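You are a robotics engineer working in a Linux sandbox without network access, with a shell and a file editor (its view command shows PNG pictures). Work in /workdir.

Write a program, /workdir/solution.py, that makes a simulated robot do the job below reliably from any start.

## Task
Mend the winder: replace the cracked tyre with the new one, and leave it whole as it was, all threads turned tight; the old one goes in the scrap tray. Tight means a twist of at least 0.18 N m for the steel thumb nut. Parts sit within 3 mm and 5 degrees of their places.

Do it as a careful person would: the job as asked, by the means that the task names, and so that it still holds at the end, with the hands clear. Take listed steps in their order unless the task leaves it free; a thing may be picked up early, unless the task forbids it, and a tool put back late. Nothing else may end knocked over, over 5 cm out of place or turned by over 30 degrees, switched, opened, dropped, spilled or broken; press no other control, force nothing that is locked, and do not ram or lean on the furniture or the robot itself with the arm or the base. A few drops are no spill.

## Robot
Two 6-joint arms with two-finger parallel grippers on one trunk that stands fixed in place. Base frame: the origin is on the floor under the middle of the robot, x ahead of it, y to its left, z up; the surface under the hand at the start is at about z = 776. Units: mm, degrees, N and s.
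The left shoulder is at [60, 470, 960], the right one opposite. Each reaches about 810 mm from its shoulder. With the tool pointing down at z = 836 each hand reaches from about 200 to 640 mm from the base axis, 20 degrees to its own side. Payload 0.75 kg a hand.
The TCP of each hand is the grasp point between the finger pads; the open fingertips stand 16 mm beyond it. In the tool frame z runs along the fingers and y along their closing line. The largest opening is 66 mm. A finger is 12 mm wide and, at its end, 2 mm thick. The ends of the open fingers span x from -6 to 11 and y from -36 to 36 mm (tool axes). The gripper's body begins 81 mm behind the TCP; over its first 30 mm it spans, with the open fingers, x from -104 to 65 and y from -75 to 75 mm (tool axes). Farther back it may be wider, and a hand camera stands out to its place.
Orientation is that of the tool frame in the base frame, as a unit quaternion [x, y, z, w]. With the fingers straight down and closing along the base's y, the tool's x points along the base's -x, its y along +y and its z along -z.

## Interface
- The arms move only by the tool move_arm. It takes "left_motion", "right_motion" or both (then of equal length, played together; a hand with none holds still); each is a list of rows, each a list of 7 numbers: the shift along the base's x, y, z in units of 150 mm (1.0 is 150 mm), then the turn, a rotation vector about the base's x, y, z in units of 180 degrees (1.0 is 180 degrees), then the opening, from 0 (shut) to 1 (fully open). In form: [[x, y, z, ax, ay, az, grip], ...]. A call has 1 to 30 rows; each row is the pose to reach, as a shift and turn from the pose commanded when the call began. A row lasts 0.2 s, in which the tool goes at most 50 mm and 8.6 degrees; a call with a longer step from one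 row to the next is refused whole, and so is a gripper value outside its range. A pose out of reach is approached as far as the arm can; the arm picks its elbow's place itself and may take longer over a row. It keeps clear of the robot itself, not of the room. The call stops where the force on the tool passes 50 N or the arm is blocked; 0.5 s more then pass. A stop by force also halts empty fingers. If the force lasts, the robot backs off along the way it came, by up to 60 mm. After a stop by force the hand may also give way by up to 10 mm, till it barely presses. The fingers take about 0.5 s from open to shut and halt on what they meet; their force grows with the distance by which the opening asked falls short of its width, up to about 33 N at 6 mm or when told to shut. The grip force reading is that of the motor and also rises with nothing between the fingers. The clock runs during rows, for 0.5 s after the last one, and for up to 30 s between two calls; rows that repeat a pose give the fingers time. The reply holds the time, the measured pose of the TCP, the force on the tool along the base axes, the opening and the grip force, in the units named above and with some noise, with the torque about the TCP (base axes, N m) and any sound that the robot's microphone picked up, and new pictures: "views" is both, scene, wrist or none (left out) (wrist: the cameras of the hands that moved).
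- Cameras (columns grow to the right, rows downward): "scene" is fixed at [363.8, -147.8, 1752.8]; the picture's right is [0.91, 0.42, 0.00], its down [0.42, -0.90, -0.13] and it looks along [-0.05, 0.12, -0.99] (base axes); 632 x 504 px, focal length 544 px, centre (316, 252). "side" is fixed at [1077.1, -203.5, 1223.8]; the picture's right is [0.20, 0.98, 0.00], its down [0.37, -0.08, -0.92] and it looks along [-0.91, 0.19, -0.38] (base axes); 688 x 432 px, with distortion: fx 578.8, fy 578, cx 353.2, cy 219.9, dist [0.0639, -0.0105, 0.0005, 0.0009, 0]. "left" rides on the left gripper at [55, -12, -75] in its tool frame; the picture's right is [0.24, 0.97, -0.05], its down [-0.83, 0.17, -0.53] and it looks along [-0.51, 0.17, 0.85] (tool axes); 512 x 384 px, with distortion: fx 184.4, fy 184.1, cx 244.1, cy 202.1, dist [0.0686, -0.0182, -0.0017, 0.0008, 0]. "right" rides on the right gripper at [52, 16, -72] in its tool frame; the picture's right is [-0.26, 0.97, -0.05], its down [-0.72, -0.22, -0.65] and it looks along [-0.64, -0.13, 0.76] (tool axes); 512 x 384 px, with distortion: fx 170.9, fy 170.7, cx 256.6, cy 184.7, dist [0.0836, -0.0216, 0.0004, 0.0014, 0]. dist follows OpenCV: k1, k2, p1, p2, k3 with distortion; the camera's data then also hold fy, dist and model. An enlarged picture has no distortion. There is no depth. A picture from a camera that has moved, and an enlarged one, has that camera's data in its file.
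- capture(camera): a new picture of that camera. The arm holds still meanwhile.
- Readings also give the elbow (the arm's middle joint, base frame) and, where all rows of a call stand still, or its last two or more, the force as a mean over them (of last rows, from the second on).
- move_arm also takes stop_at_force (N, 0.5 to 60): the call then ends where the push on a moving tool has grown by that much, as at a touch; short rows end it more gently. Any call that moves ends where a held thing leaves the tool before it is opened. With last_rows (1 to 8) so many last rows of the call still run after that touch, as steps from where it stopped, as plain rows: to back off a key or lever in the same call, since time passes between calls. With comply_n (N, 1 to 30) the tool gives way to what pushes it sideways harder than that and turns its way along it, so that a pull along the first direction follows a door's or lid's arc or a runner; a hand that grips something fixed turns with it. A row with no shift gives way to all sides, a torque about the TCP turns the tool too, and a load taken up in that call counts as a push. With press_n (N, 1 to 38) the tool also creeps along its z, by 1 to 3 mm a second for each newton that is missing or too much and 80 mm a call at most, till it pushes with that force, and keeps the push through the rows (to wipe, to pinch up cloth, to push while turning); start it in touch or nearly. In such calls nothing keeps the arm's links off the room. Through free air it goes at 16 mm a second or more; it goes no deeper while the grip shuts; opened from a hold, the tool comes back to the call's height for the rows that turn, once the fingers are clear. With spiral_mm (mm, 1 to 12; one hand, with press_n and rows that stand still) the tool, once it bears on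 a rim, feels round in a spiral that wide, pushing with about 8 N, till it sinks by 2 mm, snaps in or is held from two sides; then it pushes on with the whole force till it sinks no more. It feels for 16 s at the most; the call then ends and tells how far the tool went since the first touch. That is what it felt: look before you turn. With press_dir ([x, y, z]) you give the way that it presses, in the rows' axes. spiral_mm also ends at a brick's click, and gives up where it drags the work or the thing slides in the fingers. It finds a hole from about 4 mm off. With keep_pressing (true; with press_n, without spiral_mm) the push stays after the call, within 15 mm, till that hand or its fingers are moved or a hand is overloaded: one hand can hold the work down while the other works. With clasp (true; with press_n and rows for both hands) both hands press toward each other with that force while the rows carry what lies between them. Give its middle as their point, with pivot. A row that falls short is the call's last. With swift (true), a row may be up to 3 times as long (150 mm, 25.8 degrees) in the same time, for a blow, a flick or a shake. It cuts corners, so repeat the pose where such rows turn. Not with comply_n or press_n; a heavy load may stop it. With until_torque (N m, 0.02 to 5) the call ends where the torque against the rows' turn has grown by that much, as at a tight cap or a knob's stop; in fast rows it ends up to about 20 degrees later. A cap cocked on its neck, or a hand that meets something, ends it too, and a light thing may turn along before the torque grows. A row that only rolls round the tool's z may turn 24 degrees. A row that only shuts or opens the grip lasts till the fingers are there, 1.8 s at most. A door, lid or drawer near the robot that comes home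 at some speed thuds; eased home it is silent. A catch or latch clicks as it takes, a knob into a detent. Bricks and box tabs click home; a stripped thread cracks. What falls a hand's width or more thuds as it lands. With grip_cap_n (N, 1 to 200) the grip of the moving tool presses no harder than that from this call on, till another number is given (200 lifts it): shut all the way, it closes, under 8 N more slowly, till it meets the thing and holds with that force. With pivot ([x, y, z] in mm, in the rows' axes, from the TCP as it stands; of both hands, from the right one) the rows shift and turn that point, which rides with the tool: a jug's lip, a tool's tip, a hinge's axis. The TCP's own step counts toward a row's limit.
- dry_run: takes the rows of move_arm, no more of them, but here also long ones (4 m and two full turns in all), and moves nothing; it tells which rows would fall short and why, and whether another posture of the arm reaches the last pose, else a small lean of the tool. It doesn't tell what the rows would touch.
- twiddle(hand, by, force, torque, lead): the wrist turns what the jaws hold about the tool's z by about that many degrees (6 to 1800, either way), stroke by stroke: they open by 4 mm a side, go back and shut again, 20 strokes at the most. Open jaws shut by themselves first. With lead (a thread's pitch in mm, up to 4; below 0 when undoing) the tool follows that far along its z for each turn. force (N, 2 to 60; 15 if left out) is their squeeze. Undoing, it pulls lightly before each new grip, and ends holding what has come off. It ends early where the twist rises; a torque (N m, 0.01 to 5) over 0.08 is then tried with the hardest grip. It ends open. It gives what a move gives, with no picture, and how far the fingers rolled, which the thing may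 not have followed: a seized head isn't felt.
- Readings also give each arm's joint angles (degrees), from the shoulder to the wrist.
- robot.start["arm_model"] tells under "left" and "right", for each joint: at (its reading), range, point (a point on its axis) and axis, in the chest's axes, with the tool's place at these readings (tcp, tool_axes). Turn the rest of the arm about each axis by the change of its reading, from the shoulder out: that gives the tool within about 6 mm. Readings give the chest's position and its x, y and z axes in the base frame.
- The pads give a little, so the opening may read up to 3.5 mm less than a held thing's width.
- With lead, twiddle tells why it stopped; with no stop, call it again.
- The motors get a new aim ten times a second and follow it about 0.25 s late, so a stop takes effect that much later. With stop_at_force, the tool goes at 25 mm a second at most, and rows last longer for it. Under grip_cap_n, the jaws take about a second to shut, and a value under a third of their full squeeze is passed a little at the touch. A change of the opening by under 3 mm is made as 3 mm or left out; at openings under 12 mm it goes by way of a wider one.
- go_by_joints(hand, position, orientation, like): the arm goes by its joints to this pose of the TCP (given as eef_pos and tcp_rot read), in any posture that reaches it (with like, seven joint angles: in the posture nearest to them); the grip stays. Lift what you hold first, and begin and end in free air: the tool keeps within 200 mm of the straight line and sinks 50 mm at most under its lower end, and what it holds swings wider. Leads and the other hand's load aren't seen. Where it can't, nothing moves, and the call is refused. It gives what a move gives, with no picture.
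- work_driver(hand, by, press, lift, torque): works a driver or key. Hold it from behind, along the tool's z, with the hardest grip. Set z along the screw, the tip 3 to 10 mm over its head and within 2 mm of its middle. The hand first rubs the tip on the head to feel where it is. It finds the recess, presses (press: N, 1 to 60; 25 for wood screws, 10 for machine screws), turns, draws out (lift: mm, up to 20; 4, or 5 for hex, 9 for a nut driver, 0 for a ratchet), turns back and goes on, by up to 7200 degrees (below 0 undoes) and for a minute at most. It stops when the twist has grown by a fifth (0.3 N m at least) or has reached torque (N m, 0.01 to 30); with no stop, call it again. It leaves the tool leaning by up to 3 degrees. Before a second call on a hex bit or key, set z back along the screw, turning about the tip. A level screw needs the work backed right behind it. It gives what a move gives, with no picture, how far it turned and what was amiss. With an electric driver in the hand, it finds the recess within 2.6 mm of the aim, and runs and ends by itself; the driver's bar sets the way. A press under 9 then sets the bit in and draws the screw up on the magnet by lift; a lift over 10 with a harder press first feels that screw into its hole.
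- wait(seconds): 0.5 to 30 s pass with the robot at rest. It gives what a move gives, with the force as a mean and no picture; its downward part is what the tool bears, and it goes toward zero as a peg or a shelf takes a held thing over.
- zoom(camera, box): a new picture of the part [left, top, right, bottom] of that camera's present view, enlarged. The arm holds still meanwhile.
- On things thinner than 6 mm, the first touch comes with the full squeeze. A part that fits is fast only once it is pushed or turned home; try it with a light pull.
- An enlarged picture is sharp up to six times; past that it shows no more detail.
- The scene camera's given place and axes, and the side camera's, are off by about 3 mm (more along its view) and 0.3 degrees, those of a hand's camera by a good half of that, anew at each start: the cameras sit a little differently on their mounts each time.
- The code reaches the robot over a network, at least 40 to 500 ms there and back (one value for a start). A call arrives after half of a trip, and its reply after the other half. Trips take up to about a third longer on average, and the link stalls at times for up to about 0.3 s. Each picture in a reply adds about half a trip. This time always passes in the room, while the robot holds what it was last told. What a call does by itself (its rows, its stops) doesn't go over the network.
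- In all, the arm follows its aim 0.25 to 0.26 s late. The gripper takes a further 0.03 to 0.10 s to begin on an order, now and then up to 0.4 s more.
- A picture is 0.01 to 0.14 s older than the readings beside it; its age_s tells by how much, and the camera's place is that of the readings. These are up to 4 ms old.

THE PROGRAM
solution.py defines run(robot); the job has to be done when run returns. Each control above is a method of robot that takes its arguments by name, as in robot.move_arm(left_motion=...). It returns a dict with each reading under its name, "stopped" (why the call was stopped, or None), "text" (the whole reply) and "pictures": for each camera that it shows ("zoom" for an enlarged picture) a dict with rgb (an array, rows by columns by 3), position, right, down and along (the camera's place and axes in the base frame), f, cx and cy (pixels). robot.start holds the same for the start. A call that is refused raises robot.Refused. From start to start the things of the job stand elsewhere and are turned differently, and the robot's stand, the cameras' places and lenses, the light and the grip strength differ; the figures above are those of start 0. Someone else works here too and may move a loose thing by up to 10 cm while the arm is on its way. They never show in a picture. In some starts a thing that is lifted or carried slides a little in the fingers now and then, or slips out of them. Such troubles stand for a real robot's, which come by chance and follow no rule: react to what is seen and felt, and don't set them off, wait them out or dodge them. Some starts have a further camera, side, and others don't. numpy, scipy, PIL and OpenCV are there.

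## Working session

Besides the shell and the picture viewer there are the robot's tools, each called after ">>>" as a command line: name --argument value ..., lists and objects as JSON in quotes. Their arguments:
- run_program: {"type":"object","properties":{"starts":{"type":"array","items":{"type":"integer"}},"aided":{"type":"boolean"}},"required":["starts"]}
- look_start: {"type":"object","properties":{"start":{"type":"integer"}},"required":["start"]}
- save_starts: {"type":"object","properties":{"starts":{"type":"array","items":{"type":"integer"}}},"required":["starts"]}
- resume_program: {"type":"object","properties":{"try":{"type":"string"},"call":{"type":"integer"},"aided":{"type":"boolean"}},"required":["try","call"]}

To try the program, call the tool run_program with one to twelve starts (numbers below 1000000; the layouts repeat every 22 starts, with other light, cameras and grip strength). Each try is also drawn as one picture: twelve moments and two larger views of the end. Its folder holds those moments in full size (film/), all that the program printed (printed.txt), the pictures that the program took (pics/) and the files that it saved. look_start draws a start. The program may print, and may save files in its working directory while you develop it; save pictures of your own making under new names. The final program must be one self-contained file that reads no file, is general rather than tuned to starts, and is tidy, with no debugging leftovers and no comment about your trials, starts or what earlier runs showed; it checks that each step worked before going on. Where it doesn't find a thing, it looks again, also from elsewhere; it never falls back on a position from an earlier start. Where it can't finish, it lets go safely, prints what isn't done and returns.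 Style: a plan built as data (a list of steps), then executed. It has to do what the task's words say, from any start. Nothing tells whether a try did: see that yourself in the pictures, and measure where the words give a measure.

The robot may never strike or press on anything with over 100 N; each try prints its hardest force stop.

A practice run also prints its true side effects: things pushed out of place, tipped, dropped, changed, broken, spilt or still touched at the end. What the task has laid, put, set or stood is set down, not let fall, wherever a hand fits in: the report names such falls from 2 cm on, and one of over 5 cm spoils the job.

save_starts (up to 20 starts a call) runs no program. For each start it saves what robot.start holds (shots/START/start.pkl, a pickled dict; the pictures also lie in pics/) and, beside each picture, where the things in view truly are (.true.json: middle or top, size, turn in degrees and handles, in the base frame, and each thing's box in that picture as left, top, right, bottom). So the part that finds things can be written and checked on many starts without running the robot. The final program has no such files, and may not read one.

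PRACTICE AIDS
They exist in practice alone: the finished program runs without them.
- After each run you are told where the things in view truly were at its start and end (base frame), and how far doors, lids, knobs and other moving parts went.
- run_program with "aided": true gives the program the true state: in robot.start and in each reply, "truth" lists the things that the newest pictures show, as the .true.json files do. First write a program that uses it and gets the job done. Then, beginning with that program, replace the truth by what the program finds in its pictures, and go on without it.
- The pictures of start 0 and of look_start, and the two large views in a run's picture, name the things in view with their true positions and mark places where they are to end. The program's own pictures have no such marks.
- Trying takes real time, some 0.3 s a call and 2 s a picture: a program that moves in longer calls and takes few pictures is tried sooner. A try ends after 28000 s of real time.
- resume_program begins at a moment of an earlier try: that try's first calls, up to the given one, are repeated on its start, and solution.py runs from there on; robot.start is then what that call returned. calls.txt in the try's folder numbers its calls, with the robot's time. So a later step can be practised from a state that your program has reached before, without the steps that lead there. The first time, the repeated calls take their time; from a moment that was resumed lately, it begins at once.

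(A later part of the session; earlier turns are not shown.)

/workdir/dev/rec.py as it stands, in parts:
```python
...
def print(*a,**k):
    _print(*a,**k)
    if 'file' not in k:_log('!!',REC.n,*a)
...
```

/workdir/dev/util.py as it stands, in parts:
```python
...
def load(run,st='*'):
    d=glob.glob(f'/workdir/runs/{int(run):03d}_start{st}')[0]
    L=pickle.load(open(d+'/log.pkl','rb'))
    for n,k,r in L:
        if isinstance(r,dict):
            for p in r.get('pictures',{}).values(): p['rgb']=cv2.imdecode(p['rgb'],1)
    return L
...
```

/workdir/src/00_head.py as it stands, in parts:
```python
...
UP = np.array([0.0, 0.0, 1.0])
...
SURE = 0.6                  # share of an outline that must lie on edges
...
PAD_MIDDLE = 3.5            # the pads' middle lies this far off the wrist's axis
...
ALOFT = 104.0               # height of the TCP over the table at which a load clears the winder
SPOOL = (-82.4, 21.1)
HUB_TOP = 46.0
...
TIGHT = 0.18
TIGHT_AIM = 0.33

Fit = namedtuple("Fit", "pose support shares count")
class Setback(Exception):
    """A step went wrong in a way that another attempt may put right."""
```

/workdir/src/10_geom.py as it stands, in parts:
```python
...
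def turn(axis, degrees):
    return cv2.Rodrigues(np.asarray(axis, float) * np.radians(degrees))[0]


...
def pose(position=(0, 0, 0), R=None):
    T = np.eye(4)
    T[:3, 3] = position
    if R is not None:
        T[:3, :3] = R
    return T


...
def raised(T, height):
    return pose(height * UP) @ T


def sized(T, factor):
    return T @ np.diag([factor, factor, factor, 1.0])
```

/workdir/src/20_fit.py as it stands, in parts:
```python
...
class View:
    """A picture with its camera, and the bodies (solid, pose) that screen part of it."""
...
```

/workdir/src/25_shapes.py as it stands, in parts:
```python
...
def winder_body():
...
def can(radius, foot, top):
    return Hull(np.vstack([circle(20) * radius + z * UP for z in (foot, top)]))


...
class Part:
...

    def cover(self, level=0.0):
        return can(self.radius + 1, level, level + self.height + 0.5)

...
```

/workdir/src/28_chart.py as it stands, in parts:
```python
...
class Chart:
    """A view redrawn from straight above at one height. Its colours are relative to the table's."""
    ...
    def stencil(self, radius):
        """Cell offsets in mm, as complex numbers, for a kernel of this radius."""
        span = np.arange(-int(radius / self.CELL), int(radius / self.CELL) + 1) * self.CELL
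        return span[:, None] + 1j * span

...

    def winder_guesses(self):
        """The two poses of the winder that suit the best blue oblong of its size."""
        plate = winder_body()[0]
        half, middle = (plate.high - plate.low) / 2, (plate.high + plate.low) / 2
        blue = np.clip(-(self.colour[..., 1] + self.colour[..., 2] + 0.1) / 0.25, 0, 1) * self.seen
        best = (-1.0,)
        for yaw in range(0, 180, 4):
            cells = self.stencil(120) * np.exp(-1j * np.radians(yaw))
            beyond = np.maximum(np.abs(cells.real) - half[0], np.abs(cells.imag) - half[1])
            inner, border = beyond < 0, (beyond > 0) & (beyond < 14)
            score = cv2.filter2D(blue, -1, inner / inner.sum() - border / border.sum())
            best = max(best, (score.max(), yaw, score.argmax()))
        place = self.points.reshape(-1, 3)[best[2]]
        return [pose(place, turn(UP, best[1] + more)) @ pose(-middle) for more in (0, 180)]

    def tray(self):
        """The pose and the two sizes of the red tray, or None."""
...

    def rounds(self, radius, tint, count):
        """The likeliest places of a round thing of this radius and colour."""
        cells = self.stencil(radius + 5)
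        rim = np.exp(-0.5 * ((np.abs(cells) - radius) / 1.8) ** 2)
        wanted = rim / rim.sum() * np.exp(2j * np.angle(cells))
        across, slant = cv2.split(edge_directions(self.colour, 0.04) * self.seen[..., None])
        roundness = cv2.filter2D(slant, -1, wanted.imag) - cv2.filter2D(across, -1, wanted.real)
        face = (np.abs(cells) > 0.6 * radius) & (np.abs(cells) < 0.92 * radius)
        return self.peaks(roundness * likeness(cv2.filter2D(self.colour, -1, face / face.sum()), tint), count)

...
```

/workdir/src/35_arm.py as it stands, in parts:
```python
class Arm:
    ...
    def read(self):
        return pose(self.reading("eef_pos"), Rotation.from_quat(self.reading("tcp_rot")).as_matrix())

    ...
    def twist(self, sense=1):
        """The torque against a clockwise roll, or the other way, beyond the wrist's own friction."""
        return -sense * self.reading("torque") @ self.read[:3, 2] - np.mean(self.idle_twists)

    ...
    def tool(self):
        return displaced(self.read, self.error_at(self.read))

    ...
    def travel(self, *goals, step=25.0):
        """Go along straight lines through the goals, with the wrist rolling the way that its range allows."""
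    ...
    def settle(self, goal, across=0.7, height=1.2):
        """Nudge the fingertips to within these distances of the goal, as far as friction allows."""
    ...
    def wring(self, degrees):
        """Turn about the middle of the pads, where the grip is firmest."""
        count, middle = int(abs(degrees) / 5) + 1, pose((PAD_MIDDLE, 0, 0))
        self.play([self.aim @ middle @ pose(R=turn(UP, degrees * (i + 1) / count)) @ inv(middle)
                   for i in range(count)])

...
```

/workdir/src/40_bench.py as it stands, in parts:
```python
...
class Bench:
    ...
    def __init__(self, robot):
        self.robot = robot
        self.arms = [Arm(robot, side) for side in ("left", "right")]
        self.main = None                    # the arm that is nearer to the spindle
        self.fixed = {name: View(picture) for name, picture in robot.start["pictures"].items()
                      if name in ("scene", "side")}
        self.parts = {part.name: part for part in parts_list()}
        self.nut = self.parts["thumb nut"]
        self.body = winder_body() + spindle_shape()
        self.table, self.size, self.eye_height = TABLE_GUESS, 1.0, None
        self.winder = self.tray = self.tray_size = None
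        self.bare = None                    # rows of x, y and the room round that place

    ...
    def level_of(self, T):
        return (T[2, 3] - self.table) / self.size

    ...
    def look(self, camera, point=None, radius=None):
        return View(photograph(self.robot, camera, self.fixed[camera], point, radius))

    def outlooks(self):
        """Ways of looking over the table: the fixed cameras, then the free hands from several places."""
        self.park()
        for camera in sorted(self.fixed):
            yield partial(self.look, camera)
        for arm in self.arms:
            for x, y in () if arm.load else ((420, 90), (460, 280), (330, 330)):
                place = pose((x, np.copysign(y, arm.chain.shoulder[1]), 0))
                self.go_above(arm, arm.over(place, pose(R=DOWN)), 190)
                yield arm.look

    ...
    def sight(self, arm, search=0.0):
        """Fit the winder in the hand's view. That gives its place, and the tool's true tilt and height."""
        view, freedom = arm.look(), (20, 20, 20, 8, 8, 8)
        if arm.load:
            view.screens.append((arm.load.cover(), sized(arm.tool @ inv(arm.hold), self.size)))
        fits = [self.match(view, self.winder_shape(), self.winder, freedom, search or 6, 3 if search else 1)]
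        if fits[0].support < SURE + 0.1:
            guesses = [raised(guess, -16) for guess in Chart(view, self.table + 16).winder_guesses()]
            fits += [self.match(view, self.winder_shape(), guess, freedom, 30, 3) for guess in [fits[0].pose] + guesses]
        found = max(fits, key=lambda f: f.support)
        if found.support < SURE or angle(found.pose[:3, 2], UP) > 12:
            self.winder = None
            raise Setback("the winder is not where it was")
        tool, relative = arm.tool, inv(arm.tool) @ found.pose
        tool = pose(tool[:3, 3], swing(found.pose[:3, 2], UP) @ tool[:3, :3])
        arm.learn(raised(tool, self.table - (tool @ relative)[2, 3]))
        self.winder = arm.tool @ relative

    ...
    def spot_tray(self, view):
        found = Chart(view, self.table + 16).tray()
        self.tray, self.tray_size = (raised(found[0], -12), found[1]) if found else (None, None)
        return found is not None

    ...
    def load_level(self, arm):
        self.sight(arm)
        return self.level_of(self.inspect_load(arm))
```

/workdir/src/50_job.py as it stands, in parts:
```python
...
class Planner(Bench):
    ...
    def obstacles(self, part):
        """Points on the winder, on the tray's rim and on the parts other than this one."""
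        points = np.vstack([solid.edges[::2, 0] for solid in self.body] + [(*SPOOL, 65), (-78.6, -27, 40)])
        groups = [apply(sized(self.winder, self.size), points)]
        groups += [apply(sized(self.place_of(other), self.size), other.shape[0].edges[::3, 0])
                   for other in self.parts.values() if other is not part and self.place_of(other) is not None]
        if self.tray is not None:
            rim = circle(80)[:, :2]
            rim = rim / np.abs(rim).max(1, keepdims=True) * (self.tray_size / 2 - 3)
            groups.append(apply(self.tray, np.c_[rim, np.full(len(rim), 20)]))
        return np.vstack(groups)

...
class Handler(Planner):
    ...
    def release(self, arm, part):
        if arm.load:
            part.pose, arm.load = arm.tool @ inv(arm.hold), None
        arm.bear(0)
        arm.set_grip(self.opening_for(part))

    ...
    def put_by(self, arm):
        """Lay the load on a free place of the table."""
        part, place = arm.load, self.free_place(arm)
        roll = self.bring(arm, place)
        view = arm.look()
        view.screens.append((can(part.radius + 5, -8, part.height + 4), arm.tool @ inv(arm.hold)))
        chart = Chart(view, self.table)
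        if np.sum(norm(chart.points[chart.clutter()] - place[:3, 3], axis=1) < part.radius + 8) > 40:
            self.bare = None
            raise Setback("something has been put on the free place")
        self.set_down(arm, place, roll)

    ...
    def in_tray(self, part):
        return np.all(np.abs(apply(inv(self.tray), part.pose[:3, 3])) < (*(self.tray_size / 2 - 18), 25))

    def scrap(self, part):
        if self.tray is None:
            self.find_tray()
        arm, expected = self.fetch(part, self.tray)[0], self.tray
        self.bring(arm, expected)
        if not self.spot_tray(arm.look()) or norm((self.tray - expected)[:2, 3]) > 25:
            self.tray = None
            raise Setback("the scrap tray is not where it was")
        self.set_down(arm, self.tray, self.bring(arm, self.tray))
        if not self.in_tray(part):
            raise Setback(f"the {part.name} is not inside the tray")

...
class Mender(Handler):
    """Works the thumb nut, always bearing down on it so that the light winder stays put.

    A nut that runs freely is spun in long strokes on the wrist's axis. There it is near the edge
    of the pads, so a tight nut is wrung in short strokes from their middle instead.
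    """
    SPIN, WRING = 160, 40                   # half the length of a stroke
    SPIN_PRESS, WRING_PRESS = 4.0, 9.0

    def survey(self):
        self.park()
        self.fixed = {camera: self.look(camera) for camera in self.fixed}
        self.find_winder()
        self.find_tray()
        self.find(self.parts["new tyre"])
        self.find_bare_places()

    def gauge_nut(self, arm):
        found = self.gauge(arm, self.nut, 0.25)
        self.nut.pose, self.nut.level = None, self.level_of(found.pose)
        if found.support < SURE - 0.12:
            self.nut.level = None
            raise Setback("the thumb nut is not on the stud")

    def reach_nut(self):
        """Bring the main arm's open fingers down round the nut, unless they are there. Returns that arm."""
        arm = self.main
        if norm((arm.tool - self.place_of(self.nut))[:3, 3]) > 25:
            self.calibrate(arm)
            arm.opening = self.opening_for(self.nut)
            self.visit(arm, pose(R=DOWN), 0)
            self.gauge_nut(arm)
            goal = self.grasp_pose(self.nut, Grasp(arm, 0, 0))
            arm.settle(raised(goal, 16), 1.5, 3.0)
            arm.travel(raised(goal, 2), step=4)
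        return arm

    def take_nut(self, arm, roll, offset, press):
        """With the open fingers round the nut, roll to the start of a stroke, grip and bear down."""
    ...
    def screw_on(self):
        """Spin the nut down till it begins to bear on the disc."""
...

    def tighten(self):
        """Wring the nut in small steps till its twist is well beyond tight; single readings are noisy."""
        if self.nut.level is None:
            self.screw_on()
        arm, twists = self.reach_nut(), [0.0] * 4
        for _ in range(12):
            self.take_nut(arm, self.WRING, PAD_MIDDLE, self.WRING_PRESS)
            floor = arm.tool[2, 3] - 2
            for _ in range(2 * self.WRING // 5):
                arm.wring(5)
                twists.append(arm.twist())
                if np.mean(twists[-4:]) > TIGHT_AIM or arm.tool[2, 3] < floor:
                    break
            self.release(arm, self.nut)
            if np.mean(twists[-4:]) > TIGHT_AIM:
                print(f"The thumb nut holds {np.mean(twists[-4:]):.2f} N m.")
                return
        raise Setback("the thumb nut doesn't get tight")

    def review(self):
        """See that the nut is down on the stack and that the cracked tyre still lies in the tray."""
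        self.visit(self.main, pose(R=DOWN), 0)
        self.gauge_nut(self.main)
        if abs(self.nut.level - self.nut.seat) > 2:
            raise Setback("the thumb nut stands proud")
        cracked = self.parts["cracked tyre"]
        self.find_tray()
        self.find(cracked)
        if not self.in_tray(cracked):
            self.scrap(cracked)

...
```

View /workdir/m.png

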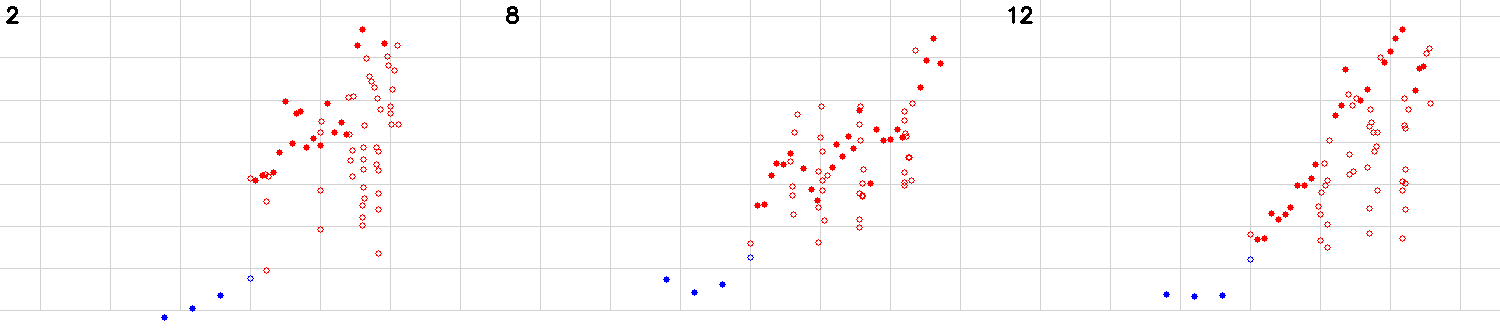

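```bash
cd /workdir && sed -n '/== 1 /,/== 2 /p' runs/020_start2/trace.txt | grep -v "fit#" | cut -c1-160 | sed -n '18,110p'
```

```text
  32 gauge [ 0.2 -0.  57.7] tilt [0.  0.1] level 56.20
  36 settle 4 calls miss [ 0.4 -0.7 -2.9 -0.1  0.3 -0.1] r [ 0.2  1.4 96.6] tilt [0.3 0.1] j6 -3 F[-12.  -12.7  -3.7] tw -0.03 w 38.9 sp 10
  37 travel miss [ 1.   0.5  2.   0.2 -0.2  0. ] r [-0.4  0.2 77.7] tilt [-0.2 -0.2] j6 -3 F[-10.7 -10.5   1.1] tw -0.06 w 38.9 sp 13
  38 roll 42 r [-0.8 -0.4 74.9] tilt [-0.3 -0.4] j6 39 F[-15.7 -15.7  -1.8] tw -0.05 w 38.9 sp 14
  39 sight err [ 0.   0.  -4.3 -7.5  3.   0. ] W [456.7 -30.3 779.7] -105.3
  40 gauge [ 0.  -0.1 55.9] tilt [ 0. -0.] level 54.49
  44 settle 4 calls miss [ 0.1 -0.4  0.9 -0.2 -0.  -0. ] r [ 3.4  0.9 75. ] tilt [-0.   0.2] j6 37 F[13.1 12.8  2.5] tw -0.02 w 38.9 sp 13
  45 set_grip r [ 3.3  1.  73.6] tilt [0.1 0.2] j6 37 F[18.8 20.5  5.7] tw 0.03 w 35.4 sp 14 32.6
  46 set_grip r [ 3.1  0.8 73.3] tilt [0.1 0.2] j6 37 F[11.9 12.5  1.2] tw -0.08 w 38.5 sp 14 0.0
!! 46 unscrew the thumb nut: the fingers missed the thumb nut
  47 roll 3 r [ 3.   0.1 73.1] tilt [-0.1  0. ] j6 40 F[11.  11.4  1.2] tw -0.01 w 38.5 sp 14
  48 sight err [ 0.   0.  -5.8 -7.7  2.9  0. ] W [457.2 -29.6 779.7] -105.4
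  49 gauge [ 0.1 -0.  57.8] tilt [ 0.1 -0. ] level 56.28
  51 settle 2 calls miss [-0.1  0.2  0.9 -0.3  0.4  0.2] r [ 3.6  0.3 76.9] tilt [0.4 0.3] j6 37 F[-7.7 -8.3 -3.1] tw -0.01 w 38.5 sp 13
  52 set_grip r [ 3.4  0.3 79.8] tilt [0.3 0.1] j6 37 F[-22.9 -22.4  -3.8] tw -0.06 w 23.3 sp 12 32.7
  53 bear 9.0 r [ 3.9  0.7 78.6] tilt [ 0.6 -0.1] j6 37 F[-7.7 -5.7 11.9] tw -0.11 w 23.3 sp 12
  54 wring r [ 3.3  2.1 78.6] tilt [ 0.5 -0.1] j6 17 F[-12.8 -11.2  12.5] tw -0.08 w 23.3 sp 11
  55 wring r [ 2.2  2.7 78.4] tilt [0.8 0. ] j6 -3 F[-6.9 -4.8 12.3] tw -0.04 w 23.3 sp 12
  56 wring r [ 1.1  3.6 78.7] tilt [0.7 0.1] j6 -23 F[-10.2  -8.4  12.4] tw -0.01 w 23.3 sp 12
  57 wring r [-0.3  4.  78.8] tilt [0.7 0. ] j6 -43 F[-0.1  1.6 13.3] tw 0.01 w 23.3 sp 12
  58 bear 0 r [-0.3  3.6 79.3] tilt [ 0.5 -0.1] j6 -43 F[ 0.7  1.5 -0.5] tw -0.02 w 23.3 sp 12
  59 set_grip r [ 0.3  4.1 83. ] tilt [0.7 0.1] j6 -43 F[-15.  -14.1  -2.3] tw -0.03 w 38.3 sp 12 0.0
  60 roll 202 r [ 1.1  4.1 82. ] tilt [0.9 0.1] j6 159 F[-13.9 -13.4  -2.4] tw -0.01 w 38.3 sp 12
  61 sight err [ 0.   0.  -5.3 -7.6  3.2  0. ] W [457.3 -31.1 779.7] -105.0
  62 gauge [-0.2  0.2 57. ] tilt [-0.3  0.3] level 55.53
  63 settle 1 calls miss [-0.3  0.  -0.3  0.  -0.  -0.5] r [-0.1 -1.  77.4] tilt [-0. -0.] j6 156 F[22.  22.  -0.8] tw -0.01 w 38.3 sp 17
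  64 set_grip r [-1.1 -1.1 77.5] tilt [-0.1  0.1] j6 156 F[23.4 24.4  0.4] tw -0.04 w 24.0 sp 17 32.7
  65 bear 4.0 r [-0.7 -1.1 76.9] tilt [0.1 0. ] j6 156 F[16.  16.1 16.2] tw -0.00 w 24.0 sp 17
  66 roll -319 r [-3.7 -2.  77.1] tilt [-0.4 -0.5] j6 -163 F[ 8.9 11.2 17.9] tw -0.04 w 24.0 sp 17
  67 bear 0 r [-4.  -2.4 77.6] tilt [-0.5 -0.6] j6 -164 F[-10.4  -8.8   0.2] tw 0.06 w 24.0 sp 17
  68 set_grip r [-3.5 -2.1 79.3] tilt [-0.4 -0.5] j6 -164 F[-12.3 -12.3  -3.5] tw -0.01 w 38.9 sp 17 0.1
  69 roll 323 r [-4.1 -2.8 75.5] tilt [-0.5 -0.8] j6 159 F[-6.9 -6.7 -3.3] tw 0.02 w 38.9 sp 18
  70 sight err [ 0.   0.  -5.4 -7.5  3.3  0.1] W [455.4 -33.5 779.7] -105.6
  71 gauge [-0.3  0.3 57.7] tilt [-0.1 -0.2] level 56.15
  76 settle 5 calls miss [-0.2 -0.4  1.3  0.4 -0.5  0.1] r [-0.1 -0.5 76.4] tilt [-0.5 -0.4] j6 157 F[-7.9 -7.3 -4.5] tw -0.00 w 38.9 sp 18
  77 set_grip r [-1.1 -1.2 77.9] tilt [-0.8 -0.8] j6 157 F[-23.4 -23.2  -5.5] tw 0.00 w 23.3 sp 17 33.0
  78 bear 4.0 r [-0.9 -0.8 77.2] tilt [-0.7 -0.9] j6 157 F[ 4.2  5.2 10.5] tw -0.01 w 23.3 sp 17
  79 roll -319 r [-2.3 -1.4 77.5] tilt [-0.9 -1.5] j6 -163 F[-9.4 -8.5  4.6] tw -0.01 w 23.3 sp 16
  80 bear 0 r [-3.1 -2.5 78.2] tilt [-1.4 -1.9] j6 -163 F[-23.8 -23.3  -6.9] tw 0.05 w 23.3 sp 15
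  81 set_grip r [-2.7 -2.  79.5] tilt [-1.2 -1.7] j6 -163 F[-9.6 -8.7 -4.5] tw 0.01 w 38.3 sp 15 0.1
  82 roll 322 r [-2.6 -2.2 75.9] tilt [-1.  -1.8] j6 159 F[-6.7 -6.5 -5.3] tw 0.00 w 38.3 sp 16
  83 sight err [ 0.   0.  -5.2 -7.6  3.4  0.1] W [453.2 -36.8 779.7] -105.5
  84 gauge [-0.5  0.  58.9] tilt [0.  0.1] level 57.34
  89 settle 5 calls miss [-0.2  0.5 -0.1 -0.3  0.1 -0.1] r [-0.2 -1.5 78.9] tilt [0.1 0.3] j6 156 F[ 2.7  1.5 -0.1] tw -0.01 w 38.3 sp 25
  90 set_grip r [-0.5 -1.1 79. ] tilt [0.1 0.3] j6 156 F[13.6 12.3  2.8] tw 0.00 w 23.5 sp 25 33.2
  91 bear 4.0 r [-0.4 -1.  78.4] tilt [0.3 0.2] j6 156 F[11.5 12.7 15.7] tw -0.03 w 23.5 sp 25
  92 roll -319 r [-1.7 -0.6 78.6] tilt [ 0.1 -0.3] j6 -163 F[-6.9 -5.8 13.3] tw -0.01 w 23.3 sp 24
  93 bear 0 r [-1.9 -0.7 79.2] tilt [-0.  -0.4] j6 -163 F[-1.2 -1.8 -3.7] tw 0.02 w 23.3 sp 24
  94 set_grip r [-1.9 -0.8 79.2] tilt [-0.  -0.4] j6 -163 F[-6.4 -7.  -2.4] tw 0.01 w 38.5 sp 24 0.0
  95 roll 322 r [-1.4 -0.8 77.9] tilt [ 0.1 -0.4] j6 159 F[ 2.1  0.8 -1.9] tw 0.01 w 38.5 sp 24
  96 sight err [ 0.   0.  -5.5 -7.4  3.3  0.1] W [453.  -38.  779.7] -106.0
  97 gauge [-0.4  0.1 59.8] tilt [-0.   0.1] level 58.24
  98 settle 1 calls miss [-0.1 -0.1  1.2  0.2  0.   0.2] r [-0.3 -0.8 78.6] tilt [ 0.  -0.2] j6 157 F[-10.1  -8.5  -4.1] tw -0.05 w 38.5 sp 24
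  99 set_grip r [-0.7 -0.7 79.5] tilt [-0.1 -0.1] j6 157 F[-15.9 -15.   -3.6] tw -0.01 w 24.0 sp 24 33.4
 100 bear 4.0 r [-0.5 -0.4 78.9] tilt [-0.  -0.2] j6 157 F[-4.5 -2.4 10.5] tw -0.02 w 24.0 sp 24
 101 roll -319 r [-1.4 -0.2 79.4] tilt [-0.1 -0.3] j6 -163 F[ 9.8 10.9 18. ] tw 0.02 w 24.0 sp 24
 102 bear 0 r [-1.5 -0.4 79.9] tilt [-0.1 -0.3] j6 -163 F[15.2 14.2  4.8] tw 0.05 w 24.0 sp 24
 103 set_grip r [-1.5 -0.4 79.9] tilt [-0.1 -0.3] j6 -163 F[7.2 6.  0.4] tw 0.00 w 38.9 sp 24 0.1
 104 roll 322 r [-1.1 -0.2 81.5] tilt [ 0.1 -0.2] j6 159 F[8.7 8.2 1.9] tw -0.00 w 38.9 sp 24
 105 sight err [ 0.   0.  -5.4 -7.6  3.3  0. ] W [453.  -38.9 779.7] -105.9
 106 gauge [-0.4  0.3 60.8] tilt [-0. -0.] level 59.26
 107 settle 1 calls miss [ 0.3 -0.1  0.7  0.1 -0.3  0. ] r [-0.7 -0.8 80.2] tilt [-0.3 -0.1] j6 156 F[-3.  -2.3 -2.2] tw -0.02 w 38.9 sp 24
 108 set_grip r [-1.2 -1.  80.2] tilt [-0.5 -0.1] j6 156 F[-8.3 -6.8  0.4] tw 0.02 w 23.3 sp 24 32.5
 109 bear 4.0 r [-1.2 -0.8 79.7] tilt [-0.1  0. ] j6 156 F[-6.3 -5.   9.9] tw 0.04 w 23.3 sp 25
 110 roll -320 r [-3.6 -1.4 80.3] tilt [-0.6 -0.7] j6 -163 F[ 2.9  4.4 16.2] tw -0.00 w 23.3 sp 24
 111 bear 0 r [-3.6 -1.9 80.6] tilt [-0.6 -0.7] j6 -164 F[-11.  -11.9  -4.6] tw -0.05 w 23.3 sp 25
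 114 creep 3 calls left 0.7 r [-4.5 -2.6 83.4] tilt [-0.9 -1. ] j6 -163 F[-18.  -17.9 -16.1] tw -0.04 w 23.3 sp 24
 115 sight err [ 0.   0.  -8.  -7.   2.5  0. ] W [450.2 -41.  779.7] -106.1
 116 inspect_load in hand [ 1.6  0.3 19.3] [-1.4 -0.2] [-0.4 -0.  61.5] tilt [-0.6 -0.4]
 117 bear 3 r [-2.1 -1.  77.7] tilt [-0.8 -0.2] j6 -163 F[12.2 12.2 12.6] tw -0.00 w 23.3 sp 25
 118 bear 0 r [-2.3 -1.3 78.1] tilt [-0.9 -0.4] j6 -163 F[-9.4 -8.3 -5.7] tw -0.03 w 23.3 sp 25
 119 set_grip r [-2.3 -1.3 78.1] tilt [-0.9 -0.4] j6 -163 F[-9.  -8.7 -2.3] tw -0.05 w 38.3 sp 25 0.1
 120 roll 322 r [-1.5 -1.2 78.7] tilt [-0.8 -0.3] j6 159 F[9.2 9.4 1.1] tw 0.02 w 38.3 sp 24
 121 sight err [ 0.   0.  -5.2 -7.6  3.2  0. ] W [450.3 -42.5 779.7] -106.0
 122 gauge [-0.4  0.3 61.7] tilt [-0. -0.] level 60.12
 123 settle 1 calls miss [ 0.2  0.   0.   0.1 -0.3 -0.2] r [-0.6 -0.9 81.7] tilt [-0.3 -0.1] j6 156 F[19.8 20.6 -0.1] tw -0.06 w 38.3 sp 28
 124 set_grip r [-0.9 -0.9 81.5] tilt [-0.3  0.1] j6 156 F[21.5 22.2  0.6] tw -0.05 w 23.5 sp 29 33.0
 125 bear 4.0 r [-0.6 -0.8 80.9] tilt [ 0. -0.] j6 156 F[15.1 14.  16.4] tw 0.02 w 23.5 sp 29
 126 roll -319 r [-2.8 -1.1 81.1] tilt [-0.3 -0.4] j6 -163 F[-6.2 -5.3 13. ] tw 0.01 w 23.5 sp 29
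 127 bear 0 r [-2.8 -1.3 81.5] tilt [-0.3 -0.5] j6 -163 F[-4.7 -4.1  2.1] tw 0.06 w 23.5 sp 29
 131 creep 4 calls left -2.1 r [-2.8 -1.4 87.1] tilt [-0.4 -0.5] j6 -163 F[-18.2 -18.6 -15.3] tw -0.03 w 23.5 sp 28
 132 sight err [  0.    0.  -10.8  -7.2   1.6  -0.1] W [449.2 -43.3 779.7] -106.1
 133 inspect_load in hand [ 1.3  0.2 19.2] [-0.3 -0.1] [-0.3  0.1 62.3] tilt [-0.8 -1. ]
 134 bear 3 r [-2.2 -2.2 75.7] tilt [0.1 0.4] j6 -163 F[13.5 13.1 13.8] tw -0.02 w 23.5 sp 28
 135 bear 0 r [-2.4 -2.4 76.1] tilt [0.  0.4] j6 -163 F[8.3 9.3 0.5] tw -0.02 w 23.5 sp 28
 136 set_grip r [-2.4 -2.4 76.1] tilt [0.  0.4] j6 -163 F[6.2 6.8 0.4] tw -0.04 w 38.5 sp 28 0.1
 137 roll 323 r [-2.2 -2.5 74.2] tilt [0.1 0.3] j6 160 F[-1.2 -0.8 -2.8] tw 0.02 w 38.5 sp 29
 138 sight err [ 0.   0.  -5.1 -7.5  3.3  0. ] W [448.6 -46.  779.7] -105.7
 139 gauge [-0.4  0.3 62.6] tilt [-0.  -0.1] level 61.00
 140 settle 1 calls miss [-0.3 -0.1  0.   0.3  0.1 -0.2] r [-0.  -0.8 82.6] tilt [ 0.1 -0.3] j6 156 F[19.2 19.9 -0.9] tw -0.01 w 38.5 sp 32
 141 set_grip r [-0.3 -0.5 82.5] tilt [0.1 0.1] j6 156 F[19.9 21.6 -0.5] tw -0.04 w 24.0 sp 33 32.9
 142 bear 4.0 r [-0.7 -0.3 81.8] tilt [ 0.4 -0.1] j6 156 F[14.6 14.8 15.2] tw 0.03 w 24.0 sp 34
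 143 roll -319 r [-1.2 -0.3 81.8] tilt [ 0.2 -0. ] j6 -163 F[-1.2  0.7 11.7] tw -0.01 w 23.8 sp 34
```

```bash
cd /workdir && sed -n '/== 4 /,/== 10 /p' runs/020_start15/trace.txt | cut -c1-160 | tail -22; ls runs/020_start15/pics | tail -12
```

```text
 248 creep 2 calls left 0.0 r [-2.3 -2.8 67.8] tilt [16.1 21.6] j6 1 F[ 0.9  1.1 -7.4] tw -0.01 w 43.6 sp 26
 249    fit#56 sight 0.75 n222 moved [ 0.1 -0.2 -0.4] [-0.1  0.4 -0.1]
 249 sight err [ 0.   0.  -2.4  0.3  0.9  0. ] W [463.6  76.3 772.2] -92.8
 250    fit#57 inspect_load 0.90 n116 moved [-0. -0.  0.] [-0.1  0.1  0. ]
 250 inspect_load in hand [ 5.8 -0.2 20.2] [-27.7  -0.5] [ 0.3  0.5 47.6] tilt [0.5 0.2]
 250 creep 0 calls left 0.0 r [-2.6 -2.9 68.1] tilt [16.4 21.7] j6 1 F[ 0.9  1.1 -7.4] tw -0.01 w 43.6 sp 26
 251 travel miss [-0.6  0.9 -0.8  0.   0.1  0. ] r [ -2.   -3.8 104.8] tilt [16.6 21.7] j6 1 F[-3.2 -3.1 -7.9] tw -0.09 w 43.6 sp 22
 252 travel miss [-1.1 -1.1 -2.  -0.2 -0.1 -0.3] r [ -10.7 -200.   106. ] tilt [18.1 21. ] j6 -17 F[11.4  9.8 -2. ] tw 0.00 w 43.6 sp 171
!! 253 put the cracked tyre in the scrap tray: the scrap tray is not where it was
 255 travel miss [ 0.8 -1.3 -0.1  0.1  0.1 -0.2] r [-164.1 -592.   227.9] tilt [ 0.1 -0.1] j6 0 F[ 1.   0.7 -8.6] tw -0.10 w 43.6 sp 265
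 258 travel miss [ 3.9  1.4  3.2  0.6 -0.8  0. ] r [ -16.  -202.3  100.8] tilt [17.6 20.2] j6 -16 F[-8.6 -7.5  2. ] tw 0.03 w 43.6 sp 174
!! 259 put the cracked tyre in the scrap tray: the scrap tray is not where it was
 261 travel miss [ 0.9 -0.6  0.1 -0.2 -0.1 -0.3] r [-164.2 -592.7  227.7] tilt [-0.1  0.2] j6 -0 F[ 0.2  1.9 -8.3] tw -0.07 w 43.6 sp 265
 264 travel miss [ 3.3  2.2  3.2  0.5 -0.3  0.1] r [ -15.3 -203.   100.8] tilt [18.  20.3] j6 -16 F[-9.5 -8.7  2.8] tw 0.04 w 43.6 sp 175
!! 265 put the cracked tyre in the scrap tray: the scrap tray is not where it was
 267 travel miss [ 0.4 -1.6  1.  -0.2  0.2 -0.1] r [-163.7 -591.7  226.8] tilt [0.2 0.2] j6 0 F[ 1.1  1.7 -9.5] tw -0.07 w 43.6 sp 266
 270 travel miss [ 3.3  2.2  3.6  0.4 -0.7  0.2] r [ -15.3 -203.   100.4] tilt [17.8 20.4] j6 -16 F[-9.6 -8.2  1.8] tw 0.03 w 43.6 sp 174
!! 271 put the cracked tyre in the scrap tray: the scrap tray is not where it was
   cpu 4
   truth table bobbin winder [465.0, 84.0, 804.0] -92.0 0
   truth cracked tyre [453.0, -126.0, 858.0] -96.0 0
== 10 take the hands clear call 271
303_right.json
303_right.png
306_scene.json
306_scene.png
309_right.json
309_right.png
311_right.json
311_right.png
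313_zoom.json
313_zoom.png
325_zoom.json
325_zoom.png
```

```bash
cd /workdir && ls runs/020_start15/pics | grep png | tail -14 | tr '\n' ' '; python3 -c "
import cv2,numpy as np
d='runs/020_start15/pics/'
a=cv2.imread(d+'303_right.png');b=cv2.imread(d+'306_scene.png')
a=cv2.resize(a,(672,504));cv2.imwrite('m.png',np.hstack([a,b]))"
```

```text
282_right.png 283_zoom.png 286_right.png 287_zoom.png 291_right.png 294_scene.png 297_right.png 300_scene.png 303_right.png 306_scene.png 309_right.png 311_right.png 313_zoom.png 325_zoom.png 
```

View /workdir/m.png

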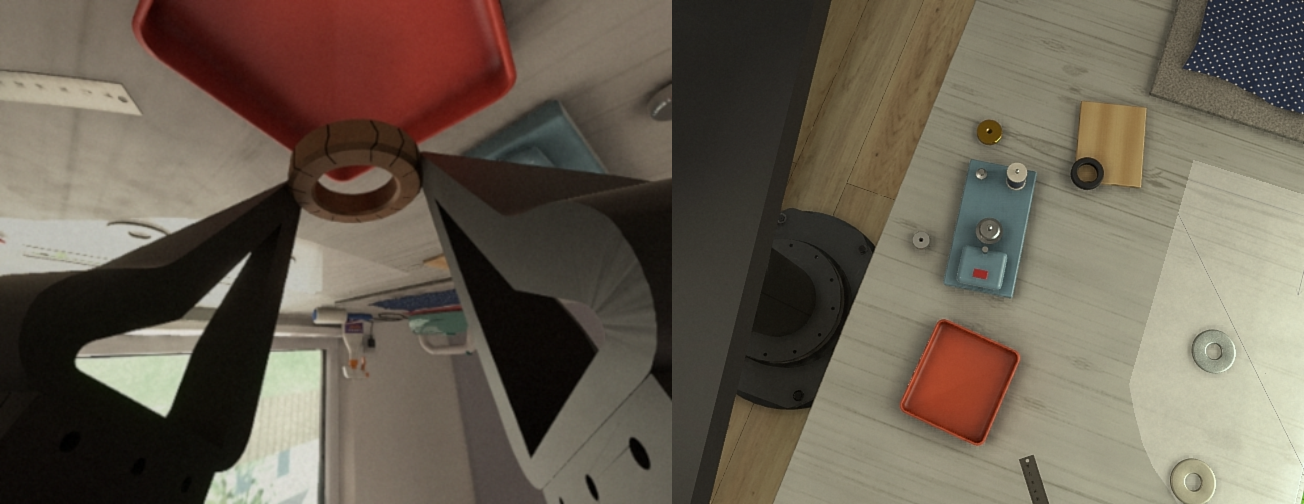

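```bash
cd /workdir && cat > /tmp/a.py <<'EOF'
import sys;sys.path.insert(0,'/workdir/dev')
from util import *
def pic(p):
    j=json.load(open(p+'.json'));j['rgb']=cv2.imread(p+'.png')[:,:,::-1];return j
j=pic('/workdir/runs/020_start15/pics/303_right');print({k:v for k,v in j.items() if k!='rgb'})
c=Chart(View(j),788);print(c.table,c.tray())
for s in range(40):
    T=json.load(open(glob.glob(f'/workdir/shots/{s}/pics/*scene.true.json')[0]))
    T=T if isinstance(T,list) else T.get('things',T)
    S=pickle.load(open(f'/workdir/shots/{s}/start.pkl','rb'))
    c=Chart(View(S['pictures']['scene']),792);t=c.tray()
    print(s,[(x.get('size'),x.get('yaw')) for x in T if x['name'] in('scrap tray','table bobbin winder')],c.table,t and t[1])
EOF
python3 /tmp/a.py
```

```text
{'position': [388.0, -172.6, 915.9], 'right': [-0.5792, 0.8146, 0.0296], 'down': [0.304, 0.1823, 0.9351], 'along': [0.7563, 0.5507, -0.3533], 'f': 200.1, 'cx': 265.5, 'cy': 190.7, 'fy': 200.4, 'dist': [0.1, -0.034, -0.0008, -0.0006, 0], 'model': 'radial', 'age_s': 0.133}
[4.45 0.18 0.06] None
0 [([182.0, 96.0, 65.0], -40.0), ([136.0, 114.0, 23.0], 100.0)] [5.21 0.15 0.02] [116.15 139.46]
1 [([177.0, 93.0, 63.0], -141.0), ([127.0, 112.0, 22.0], 114.0)] [5.09 0.09 0.05] [114.94 128.34]
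2 [([184.0, 97.0, 66.0], -104.0), ([132.0, 115.0, 24.0], -106.0)] [ 5.38  0.16 -0.01] [133.76 116.88]
3 [([190.0, 100.0, 68.0], -68.0), ([140.0, 116.0, 21.0], -90.0)] [ 5.24  0.03 -0.02] [116. 138.]
4 [([188.0, 99.0, 67.0], -99.0), ([127.0, 118.0, 20.0], -63.0)] [5.37 0.19 0.07] [119.85 128.8 ]
5 [([181.0, 95.0, 65.0], -82.0), ([123.0, 108.0, 23.0], -118.0)] [ 5.21  0.06 -0.07] [122.57 107.5 ]
6 [([185.0, 98.0, 66.0], -91.0), ([129.0, 113.0, 21.0], -63.0)] [5.37 0.1  0.11] [113.59 131.48]
7 [([184.0, 97.0, 66.0], -103.0), ([136.0, 115.0, 23.0], -88.0)] [5.28 0.09 0.07] [117.59 137.92]
8 [([177.0, 93.0, 63.0], -93.0), ([135.0, 107.0, 22.0], 12.0)] [5.3  0.24 0.15] [136.65 108.2 ]
9 [([184.0, 97.0, 66.0], -88.0), ([135.0, 113.0, 21.0], -112.0)] [ 5.3   0.04 -0.01] [136.3  114.39]
10 [([176.0, 93.0, 63.0], -90.0), ([133.0, 110.0, 22.0], 72.0)] [5.09 0.16 0.05] None
11 [([187.0, 99.0, 67.0], -99.0), ([126.0, 105.0, 21.0], -79.0)] [5.18 0.37 0.2 ] [106.08 130.94]
12 [([187.0, 99.0, 67.0], -83.0), ([122.0, 103.0, 21.0], -84.0)] [5.4  0.11 0.07] [102.69 122.39]
13 [([184.0, 97.0, 66.0], -104.0), ([131.0, 105.0, 21.0], -101.0)] [5.22 0.14 0.05] [136.2  106.92]
14 [([176.0, 93.0, 63.0], -88.0), ([127.0, 117.0, 21.0], -67.0)] [5.2  0.2  0.12] [120.82 125.74]
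15 [([177.0, 93.0, 63.0], -85.0), ([128.0, 117.0, 23.0], -104.0)] [4.97 0.17 0.03] [128.54 116.9 ]
16 [([187.0, 98.0, 67.0], -105.0), ([128.0, 118.0, 20.0], 95.0)] [5.2  0.16 0.08] [124.23 134.88]
17 [([179.0, 94.0, 64.0], -84.0), ([138.0, 111.0, 23.0], -71.0)] [5.13 0.17 0.15] [112.98 141.77]
18 [([188.0, 99.0, 67.0], -121.0), ([141.0, 117.0, 22.0], -124.0)] [5.13 0.1  0.04] [147.44 118.76]
19 [([189.0, 99.0, 68.0], -68.0), ([138.0, 112.0, 21.0], 101.0)] [5.16 0.11 0.01] [112.61 139.14]
20 [([187.0, 98.0, 67.0], -85.0), ([132.0, 116.0, 22.0], -88.0)] [5.06 0.17 0.02] [117.06 138.31]
21 [([180.0, 95.0, 64.0], -99.0), ([129.0, 111.0, 21.0], -81.0)] [4.98 0.14 0.05] [111.79 129.55]
22 [([182.0, 96.0, 65.0], -40.0), ([136.0, 114.0, 23.0], 100.0)] [5.17 0.15 0.04] [115.47 140.68]
23 [([177.0, 93.0, 63.0], -141.0), ([127.0, 112.0, 22.0], 114.0)] [ 5.09  0.13 -0.  ] [113.07 128.71]
24 [([184.0, 97.0, 66.0], -104.0), ([132.0, 115.0, 24.0], -106.0)] [5.17 0.26 0.1 ] [134.06 118.4 ]
25 [([190.0, 100.0, 68.0], -68.0), ([140.0, 116.0, 21.0], -90.0)] [5.22 0.19 0.16] [116. 146.]
26 [([188.0, 99.0, 67.0], -99.0), ([127.0, 118.0, 20.0], -63.0)] [4.98 0.12 0.06] [122.14 128.66]
27 [([181.0, 95.0, 65.0], -82.0), ([123.0, 108.0, 23.0], -118.0)] [5.3  0.08 0.03] [127.74 109.71]
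28 [([185.0, 98.0, 66.0], -91.0), ([129.0, 113.0, 21.0], -63.0)] [5.14 0.13 0.04] [114.79 132.89]
29 [([184.0, 97.0, 66.0], -103.0), ([136.0, 115.0, 23.0], -88.0)] [5.24 0.08 0.08] [118.56 138.46]
30 [([177.0, 93.0, 63.0], -93.0), ([135.0, 107.0, 22.0], 12.0)] [ 5.13  0.05 -0.04] [135.97 110.32]
31 [([184.0, 97.0, 66.0], -88.0), ([135.0, 113.0, 21.0], -112.0)] [4.72 0.28 0.08] [136.3  114.39]
32 [([176.0, 93.0, 63.0], -90.0), ([133.0, 110.0, 22.0], 72.0)] [5.05 0.2  0.14] [133.02 110.24]
33 [([187.0, 99.0, 67.0], -99.0), ([126.0, 105.0, 21.0], -80.0)] [5.42 0.1  0.05] [107.96 128.15]
34 [([187.0, 99.0, 67.0], -83.0), ([122.0, 103.0, 21.0], -84.0)] [5.09 0.29 0.16] [104.88 124.58]
35 [([184.0, 97.0, 66.0], -104.0), ([131.0, 105.0, 21.0], -101.0)] [4.97 0.14 0.08] [133.41 108.62]
36 [([176.0, 93.0, 63.0], -88.0), ([127.0, 117.0, 21.0], -67.0)] [5.33 0.14 0.12] [116.62 127.85]
37 [([177.0, 93.0, 63.0], -85.0), ([128.0, 117.0, 23.0], -104.0)] [5.37 0.04 0.03] [130.86 116.88]
38 [([187.0, 98.0, 67.0], -105.0), ([128.0, 118.0, 20.0], 95.0)] [5.17 0.21 0.08] [117.19 127.62]
39 [([179.0, 94.0, 64.0], -84.0), ([138.0, 111.0, 23.0], -71.0)] [5.11 0.2  0.1 ] [112.76 139.46]
```

```bash
cd /workdir && cat > /tmp/ed.py <<'EOF'
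import re
def sub(f,a,b,n=1):
    p='/workdir/'+f;s=open(p).read()
    assert s.count(a)>=1,(f,a)
    assert n==0 or s.count(a)==n,(f,a,s.count(a))
    open(p,'w').write(s.replace(a,b))
def between(f,a,b,new):
    p='/workdir/'+f;s=open(p).read();i=s.index(a);j=s.index(b,i)
    open(p,'w').write(s[:i]+new+s[j:])
EOF
cp /tmp/ed.py dev/ed.py
cat > /tmp/e.py <<'EOF'
exec(open('/workdir/dev/ed.py').read())
between('src/28_chart.py','    def winder_guesses','    def rounds','''    def oblong(self, shade, half):
        """How well, at best, the shaded cells fill an oblong of this half size, and its pose there."""
        weights, best = ((np.clip(shade, 0, 1) - 0.5) * self.seen).astype(np.float32), (-1.0,)
        for yaw in range(0, 180, 4):
            cells = self.stencil(norm(half) + 14) * np.exp(-1j * np.radians(yaw))
            beyond = np.maximum(np.abs(cells.real) - half[0], np.abs(cells.imag) - half[1])
            inner, border = beyond < 0, (beyond > 0) & (beyond < 14)
            score = cv2.filter2D(weights, -1, inner / inner.sum() - border / border.sum())
            best = max(best, (score.max(), yaw, score.argmax()))
        return best[0], pose(self.points.reshape(-1, 3)[best[2]], turn(UP, best[1]))

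    def winder_guesses(self):
        """The two poses of the winder that suit the best blue oblong of its size."""
        plate = winder_body()[0]
        blue = -(self.colour[..., 1] + self.colour[..., 2] + 0.1) / 0.25
        place = self.oblong(blue, (plate.high - plate.low)[:2] / 2)[1]
        return [place @ pose(R=turn(UP, more)) @ pose(-(plate.high + plate.low) / 2) for more in (0, 180)]

    def tray(self):
        """The pose of the red tray, or None."""
        score, place = self.oblong((self.colour[..., 2] - 0.26) / 0.2, TRAY_HALF)
        return place if score > SURE else None

''')
sub('src/00_head.py','SPOOL = (','TRAY_HALF = np.array([65.0, 56.0])\nSPOOL = (')
sub('src/00_head.py','TIGHT_AIM = 0.33\n','')
sub('src/25_shapes.py','''    def cover(self, level=0.0):
        return can(self.radius + 1, level, level + self.height + 0.5)''','''    def cover(self, level=0.0, margin=0.0):
        return can(self.radius + 1 + margin, level - margin, level + self.height + 0.5 + margin)''')
sub('src/40_bench.py','self.winder = self.tray = self.tray_size = None','self.winder = self.tray = None')
sub('src/40_bench.py','''    def outlooks(self):''','''    def look_past_load(self, arm, margin=5.0):
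        view = arm.look()
        if arm.load:
            view.screens.append((arm.load.cover(margin=margin), sized(arm.tool @ inv(arm.hold), self.size)))
        return view

    def outlooks(self):''')
sub('src/40_bench.py','''        view, freedom = arm.look(), (20, 20, 20, 8, 8, 8)
        if arm.load:
            view.screens.append((arm.load.cover(), sized(arm.tool @ inv(arm.hold), self.size)))
''','''        view, freedom = self.look_past_load(arm, 0), (20, 20, 20, 8, 8, 8)
''')
sub('src/40_bench.py','''        self.tray, self.tray_size = (raised(found[0], -12), found[1]) if found else (None, None)
''','''        self.tray = None if found is None else raised(found, -12)
''')
sub('src/50_job.py','(self.tray_size / 2 - 3)','(TRAY_HALF - 5)')
sub('src/50_job.py','(self.tray_size / 2 - 18)','(TRAY_HALF - 16)')
sub('src/50_job.py','''        view = arm.look()
        view.screens.append((can(part.radius + 5, -8, part.height + 4), arm.tool @ inv(arm.hold)))
        chart = Chart(view, self.table)
''','''        chart = Chart(self.look_past_load(arm), self.table)
''')
sub('src/50_job.py','self.spot_tray(arm.look())','self.spot_tray(self.look_past_load(arm))')
sub('src/50_job.py','self.nut.pose, self.nut.level = None, self.level_of(found.pose)','self.nut.pose, self.nut.level = None, max(self.level_of(found.pose), self.nut.seat)')
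sub('src/50_job.py','''    SPIN_PRESS, WRING_PRESS = 4.0, 9.0
''','''    SPIN_PRESS, WRING_PRESS = 4.0, 9.0

    def __init__(self, robot):
        super().__init__(robot)
        self.drift = np.zeros(3)            # how far the strokes have walked the winder from its place
        self.home = None
''')
sub('src/50_job.py','''            self.gauge_nut(arm)
            goal =''','''            self.home = self.winder[:3, 3] - self.drift
            self.gauge_nut(arm)
            goal =''')
sub('src/50_job.py','''        self.sight(arm)
        self.gauge_nut(arm)
        arm.settle(''','''        self.sight(arm)
        self.drift = self.winder[:3, 3] - self.home
        self.gauge_nut(arm)
        arm.settle(''')
between('src/50_job.py','    def tighten','    def review','''    def slide_back(self):
        """If the strokes have walked the winder far, slide it back by the nut."""
        for _ in range(3):
            if norm(self.drift) > 18 and self.nut.level is not None:
                arm = self.reach_nut()
                self.take_nut(arm, 90, PAD_MIDDLE, 0)
                arm.travel(pose(-self.drift) @ arm.tool, step=3)
                self.release(arm, self.nut)
                self.sight(arm, search=15)
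                self.drift = self.winder[:3, 3] - self.home

    def tighten(self):
        """Wring the nut in small steps till its twist is well beyond tight; single readings are noisy.

        The margin shrinks from stroke to stroke, for slippery pads may not reach the first one.
        """
        if self.nut.level is None:
            self.screw_on()
        arm = self.reach_nut()
        for margin in np.linspace(2.2, 1.4, 10):
            self.take_nut(arm, self.WRING, PAD_MIDDLE, self.WRING_PRESS)
            twists, floor = [0.0] * 4, arm.tool[2, 3] - 2.5
            for _ in range(2 * self.WRING // 5):
                arm.wring(5)
                twists.append(arm.twist())
                if np.mean(twists[-4:]) > margin * TIGHT or arm.tool[2, 3] < floor:
                    break
            self.release(arm, self.nut)
            if np.mean(twists[-4:]) > margin * TIGHT:
                print(f"The thumb nut holds {np.mean(twists[-4:]):.2f} N m.")
                return
        raise Setback("the thumb nut doesn't get tight")

''')
EOF
python3 /tmp/e.py; sed -i 's/t and t\[1\]/None if t is None else (t[:2,3],"%.0f"%heading(t[:,0]),"%.2f"%c.oblong((c.colour[..., 2] - 0.26) \/ 0.2, TRAY_HALF)[0])/; s/(x.get(.size.),x.get(.yaw.))/(x.get("centre")[:2],x.get("yaw"))/; s/,.table bobbin winder.)/,)/' /tmp/a.py; time python3 /tmp/a.py | cut -c1-140 | sed -n '2,25p'
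```

```text
[4.45 0.18 0.06] None
0 [([472.0, 136.0], 100.0)] [5.21 0.15 0.02] (array([474., 134.]), '100', '0.83')
1 [([496.0, 206.0], 114.0)] [5.09 0.09 0.05] (array([498., 198.]), '112', '0.93')
2 [([521.0, 194.0], -106.0)] [ 5.38  0.16 -0.01] (array([524., 192.]), '72', '0.82')
3 [([354.0, -227.0], -90.0)] [ 5.24  0.03 -0.02] (array([ 352., -220.]), '88', '0.81')
4 [([387.0, -368.0], -63.0)] [5.37 0.19 0.07] (array([ 386., -368.]), '116', '0.84')
5 [([447.0, -215.0], -118.0)] [ 5.21  0.06 -0.07] (array([ 448., -224.]), '60', '0.71')
6 [([360.0, -283.0], -63.0)] [5.37 0.1  0.11] (array([ 360., -276.]), '116', '0.85')
7 [([462.0, -168.0], -88.0)] [5.28 0.09 0.07] (array([ 470., -164.]), '92', '0.80')
8 [([449.0, 199.0], 12.0)] [5.3  0.24 0.15] (array([450., 202.]), '12', '0.88')
9 [([418.0, -258.0], -112.0)] [ 5.3   0.04 -0.01] (array([ 420., -254.]), '68', '0.88')
10 [([389.0, 234.0], 72.0)] [5.09 0.16 0.05] None
11 [([403.0, -350.0], -79.0)] [5.18 0.37 0.2 ] (array([ 394., -358.]), '100', '0.92')
12 [([448.0, 184.0], -84.0)] [5.4  0.11 0.07] (array([444., 180.]), '96', '0.85')
13 [([453.0, -225.0], -101.0)] [5.22 0.14 0.05] (array([ 456., -228.]), '80', '0.66')
14 [([394.0, -299.0], -67.0)] [5.2  0.2  0.12] (array([ 396., -310.]), '24', '0.74')
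15 [([461.0, -124.0], -104.0)] [4.97 0.17 0.03] (array([ 458., -122.]), '76', '0.90')
16 [([507.0, 247.0], 95.0)] [5.2  0.16 0.08] (array([508., 252.]), '92', '0.74')
17 [([461.0, 234.0], -71.0)] [5.13 0.17 0.15] (array([468., 238.]), '108', '0.82')
18 [([396.0, -143.0], -124.0)] [5.13 0.1  0.04] (array([ 388., -164.]), '148', '0.68')
19 [([396.0, 204.0], 101.0)] [5.16 0.11 0.01] (array([396., 204.]), '100', '0.87')
20 [([501.0, -266.0], -88.0)] [5.06 0.17 0.02] (array([ 510., -274.]), '92', '0.81')
21 [([526.0, -179.0], -81.0)] [4.98 0.14 0.05] (array([ 522., -178.]), '100', '0.96')
22 [([472.0, 136.0], 100.0)] [5.17 0.15 0.04] (array([474., 138.]), '100', '0.81')
real	0m25.746s
user	0m29.768s
sys	0m0.388s
```

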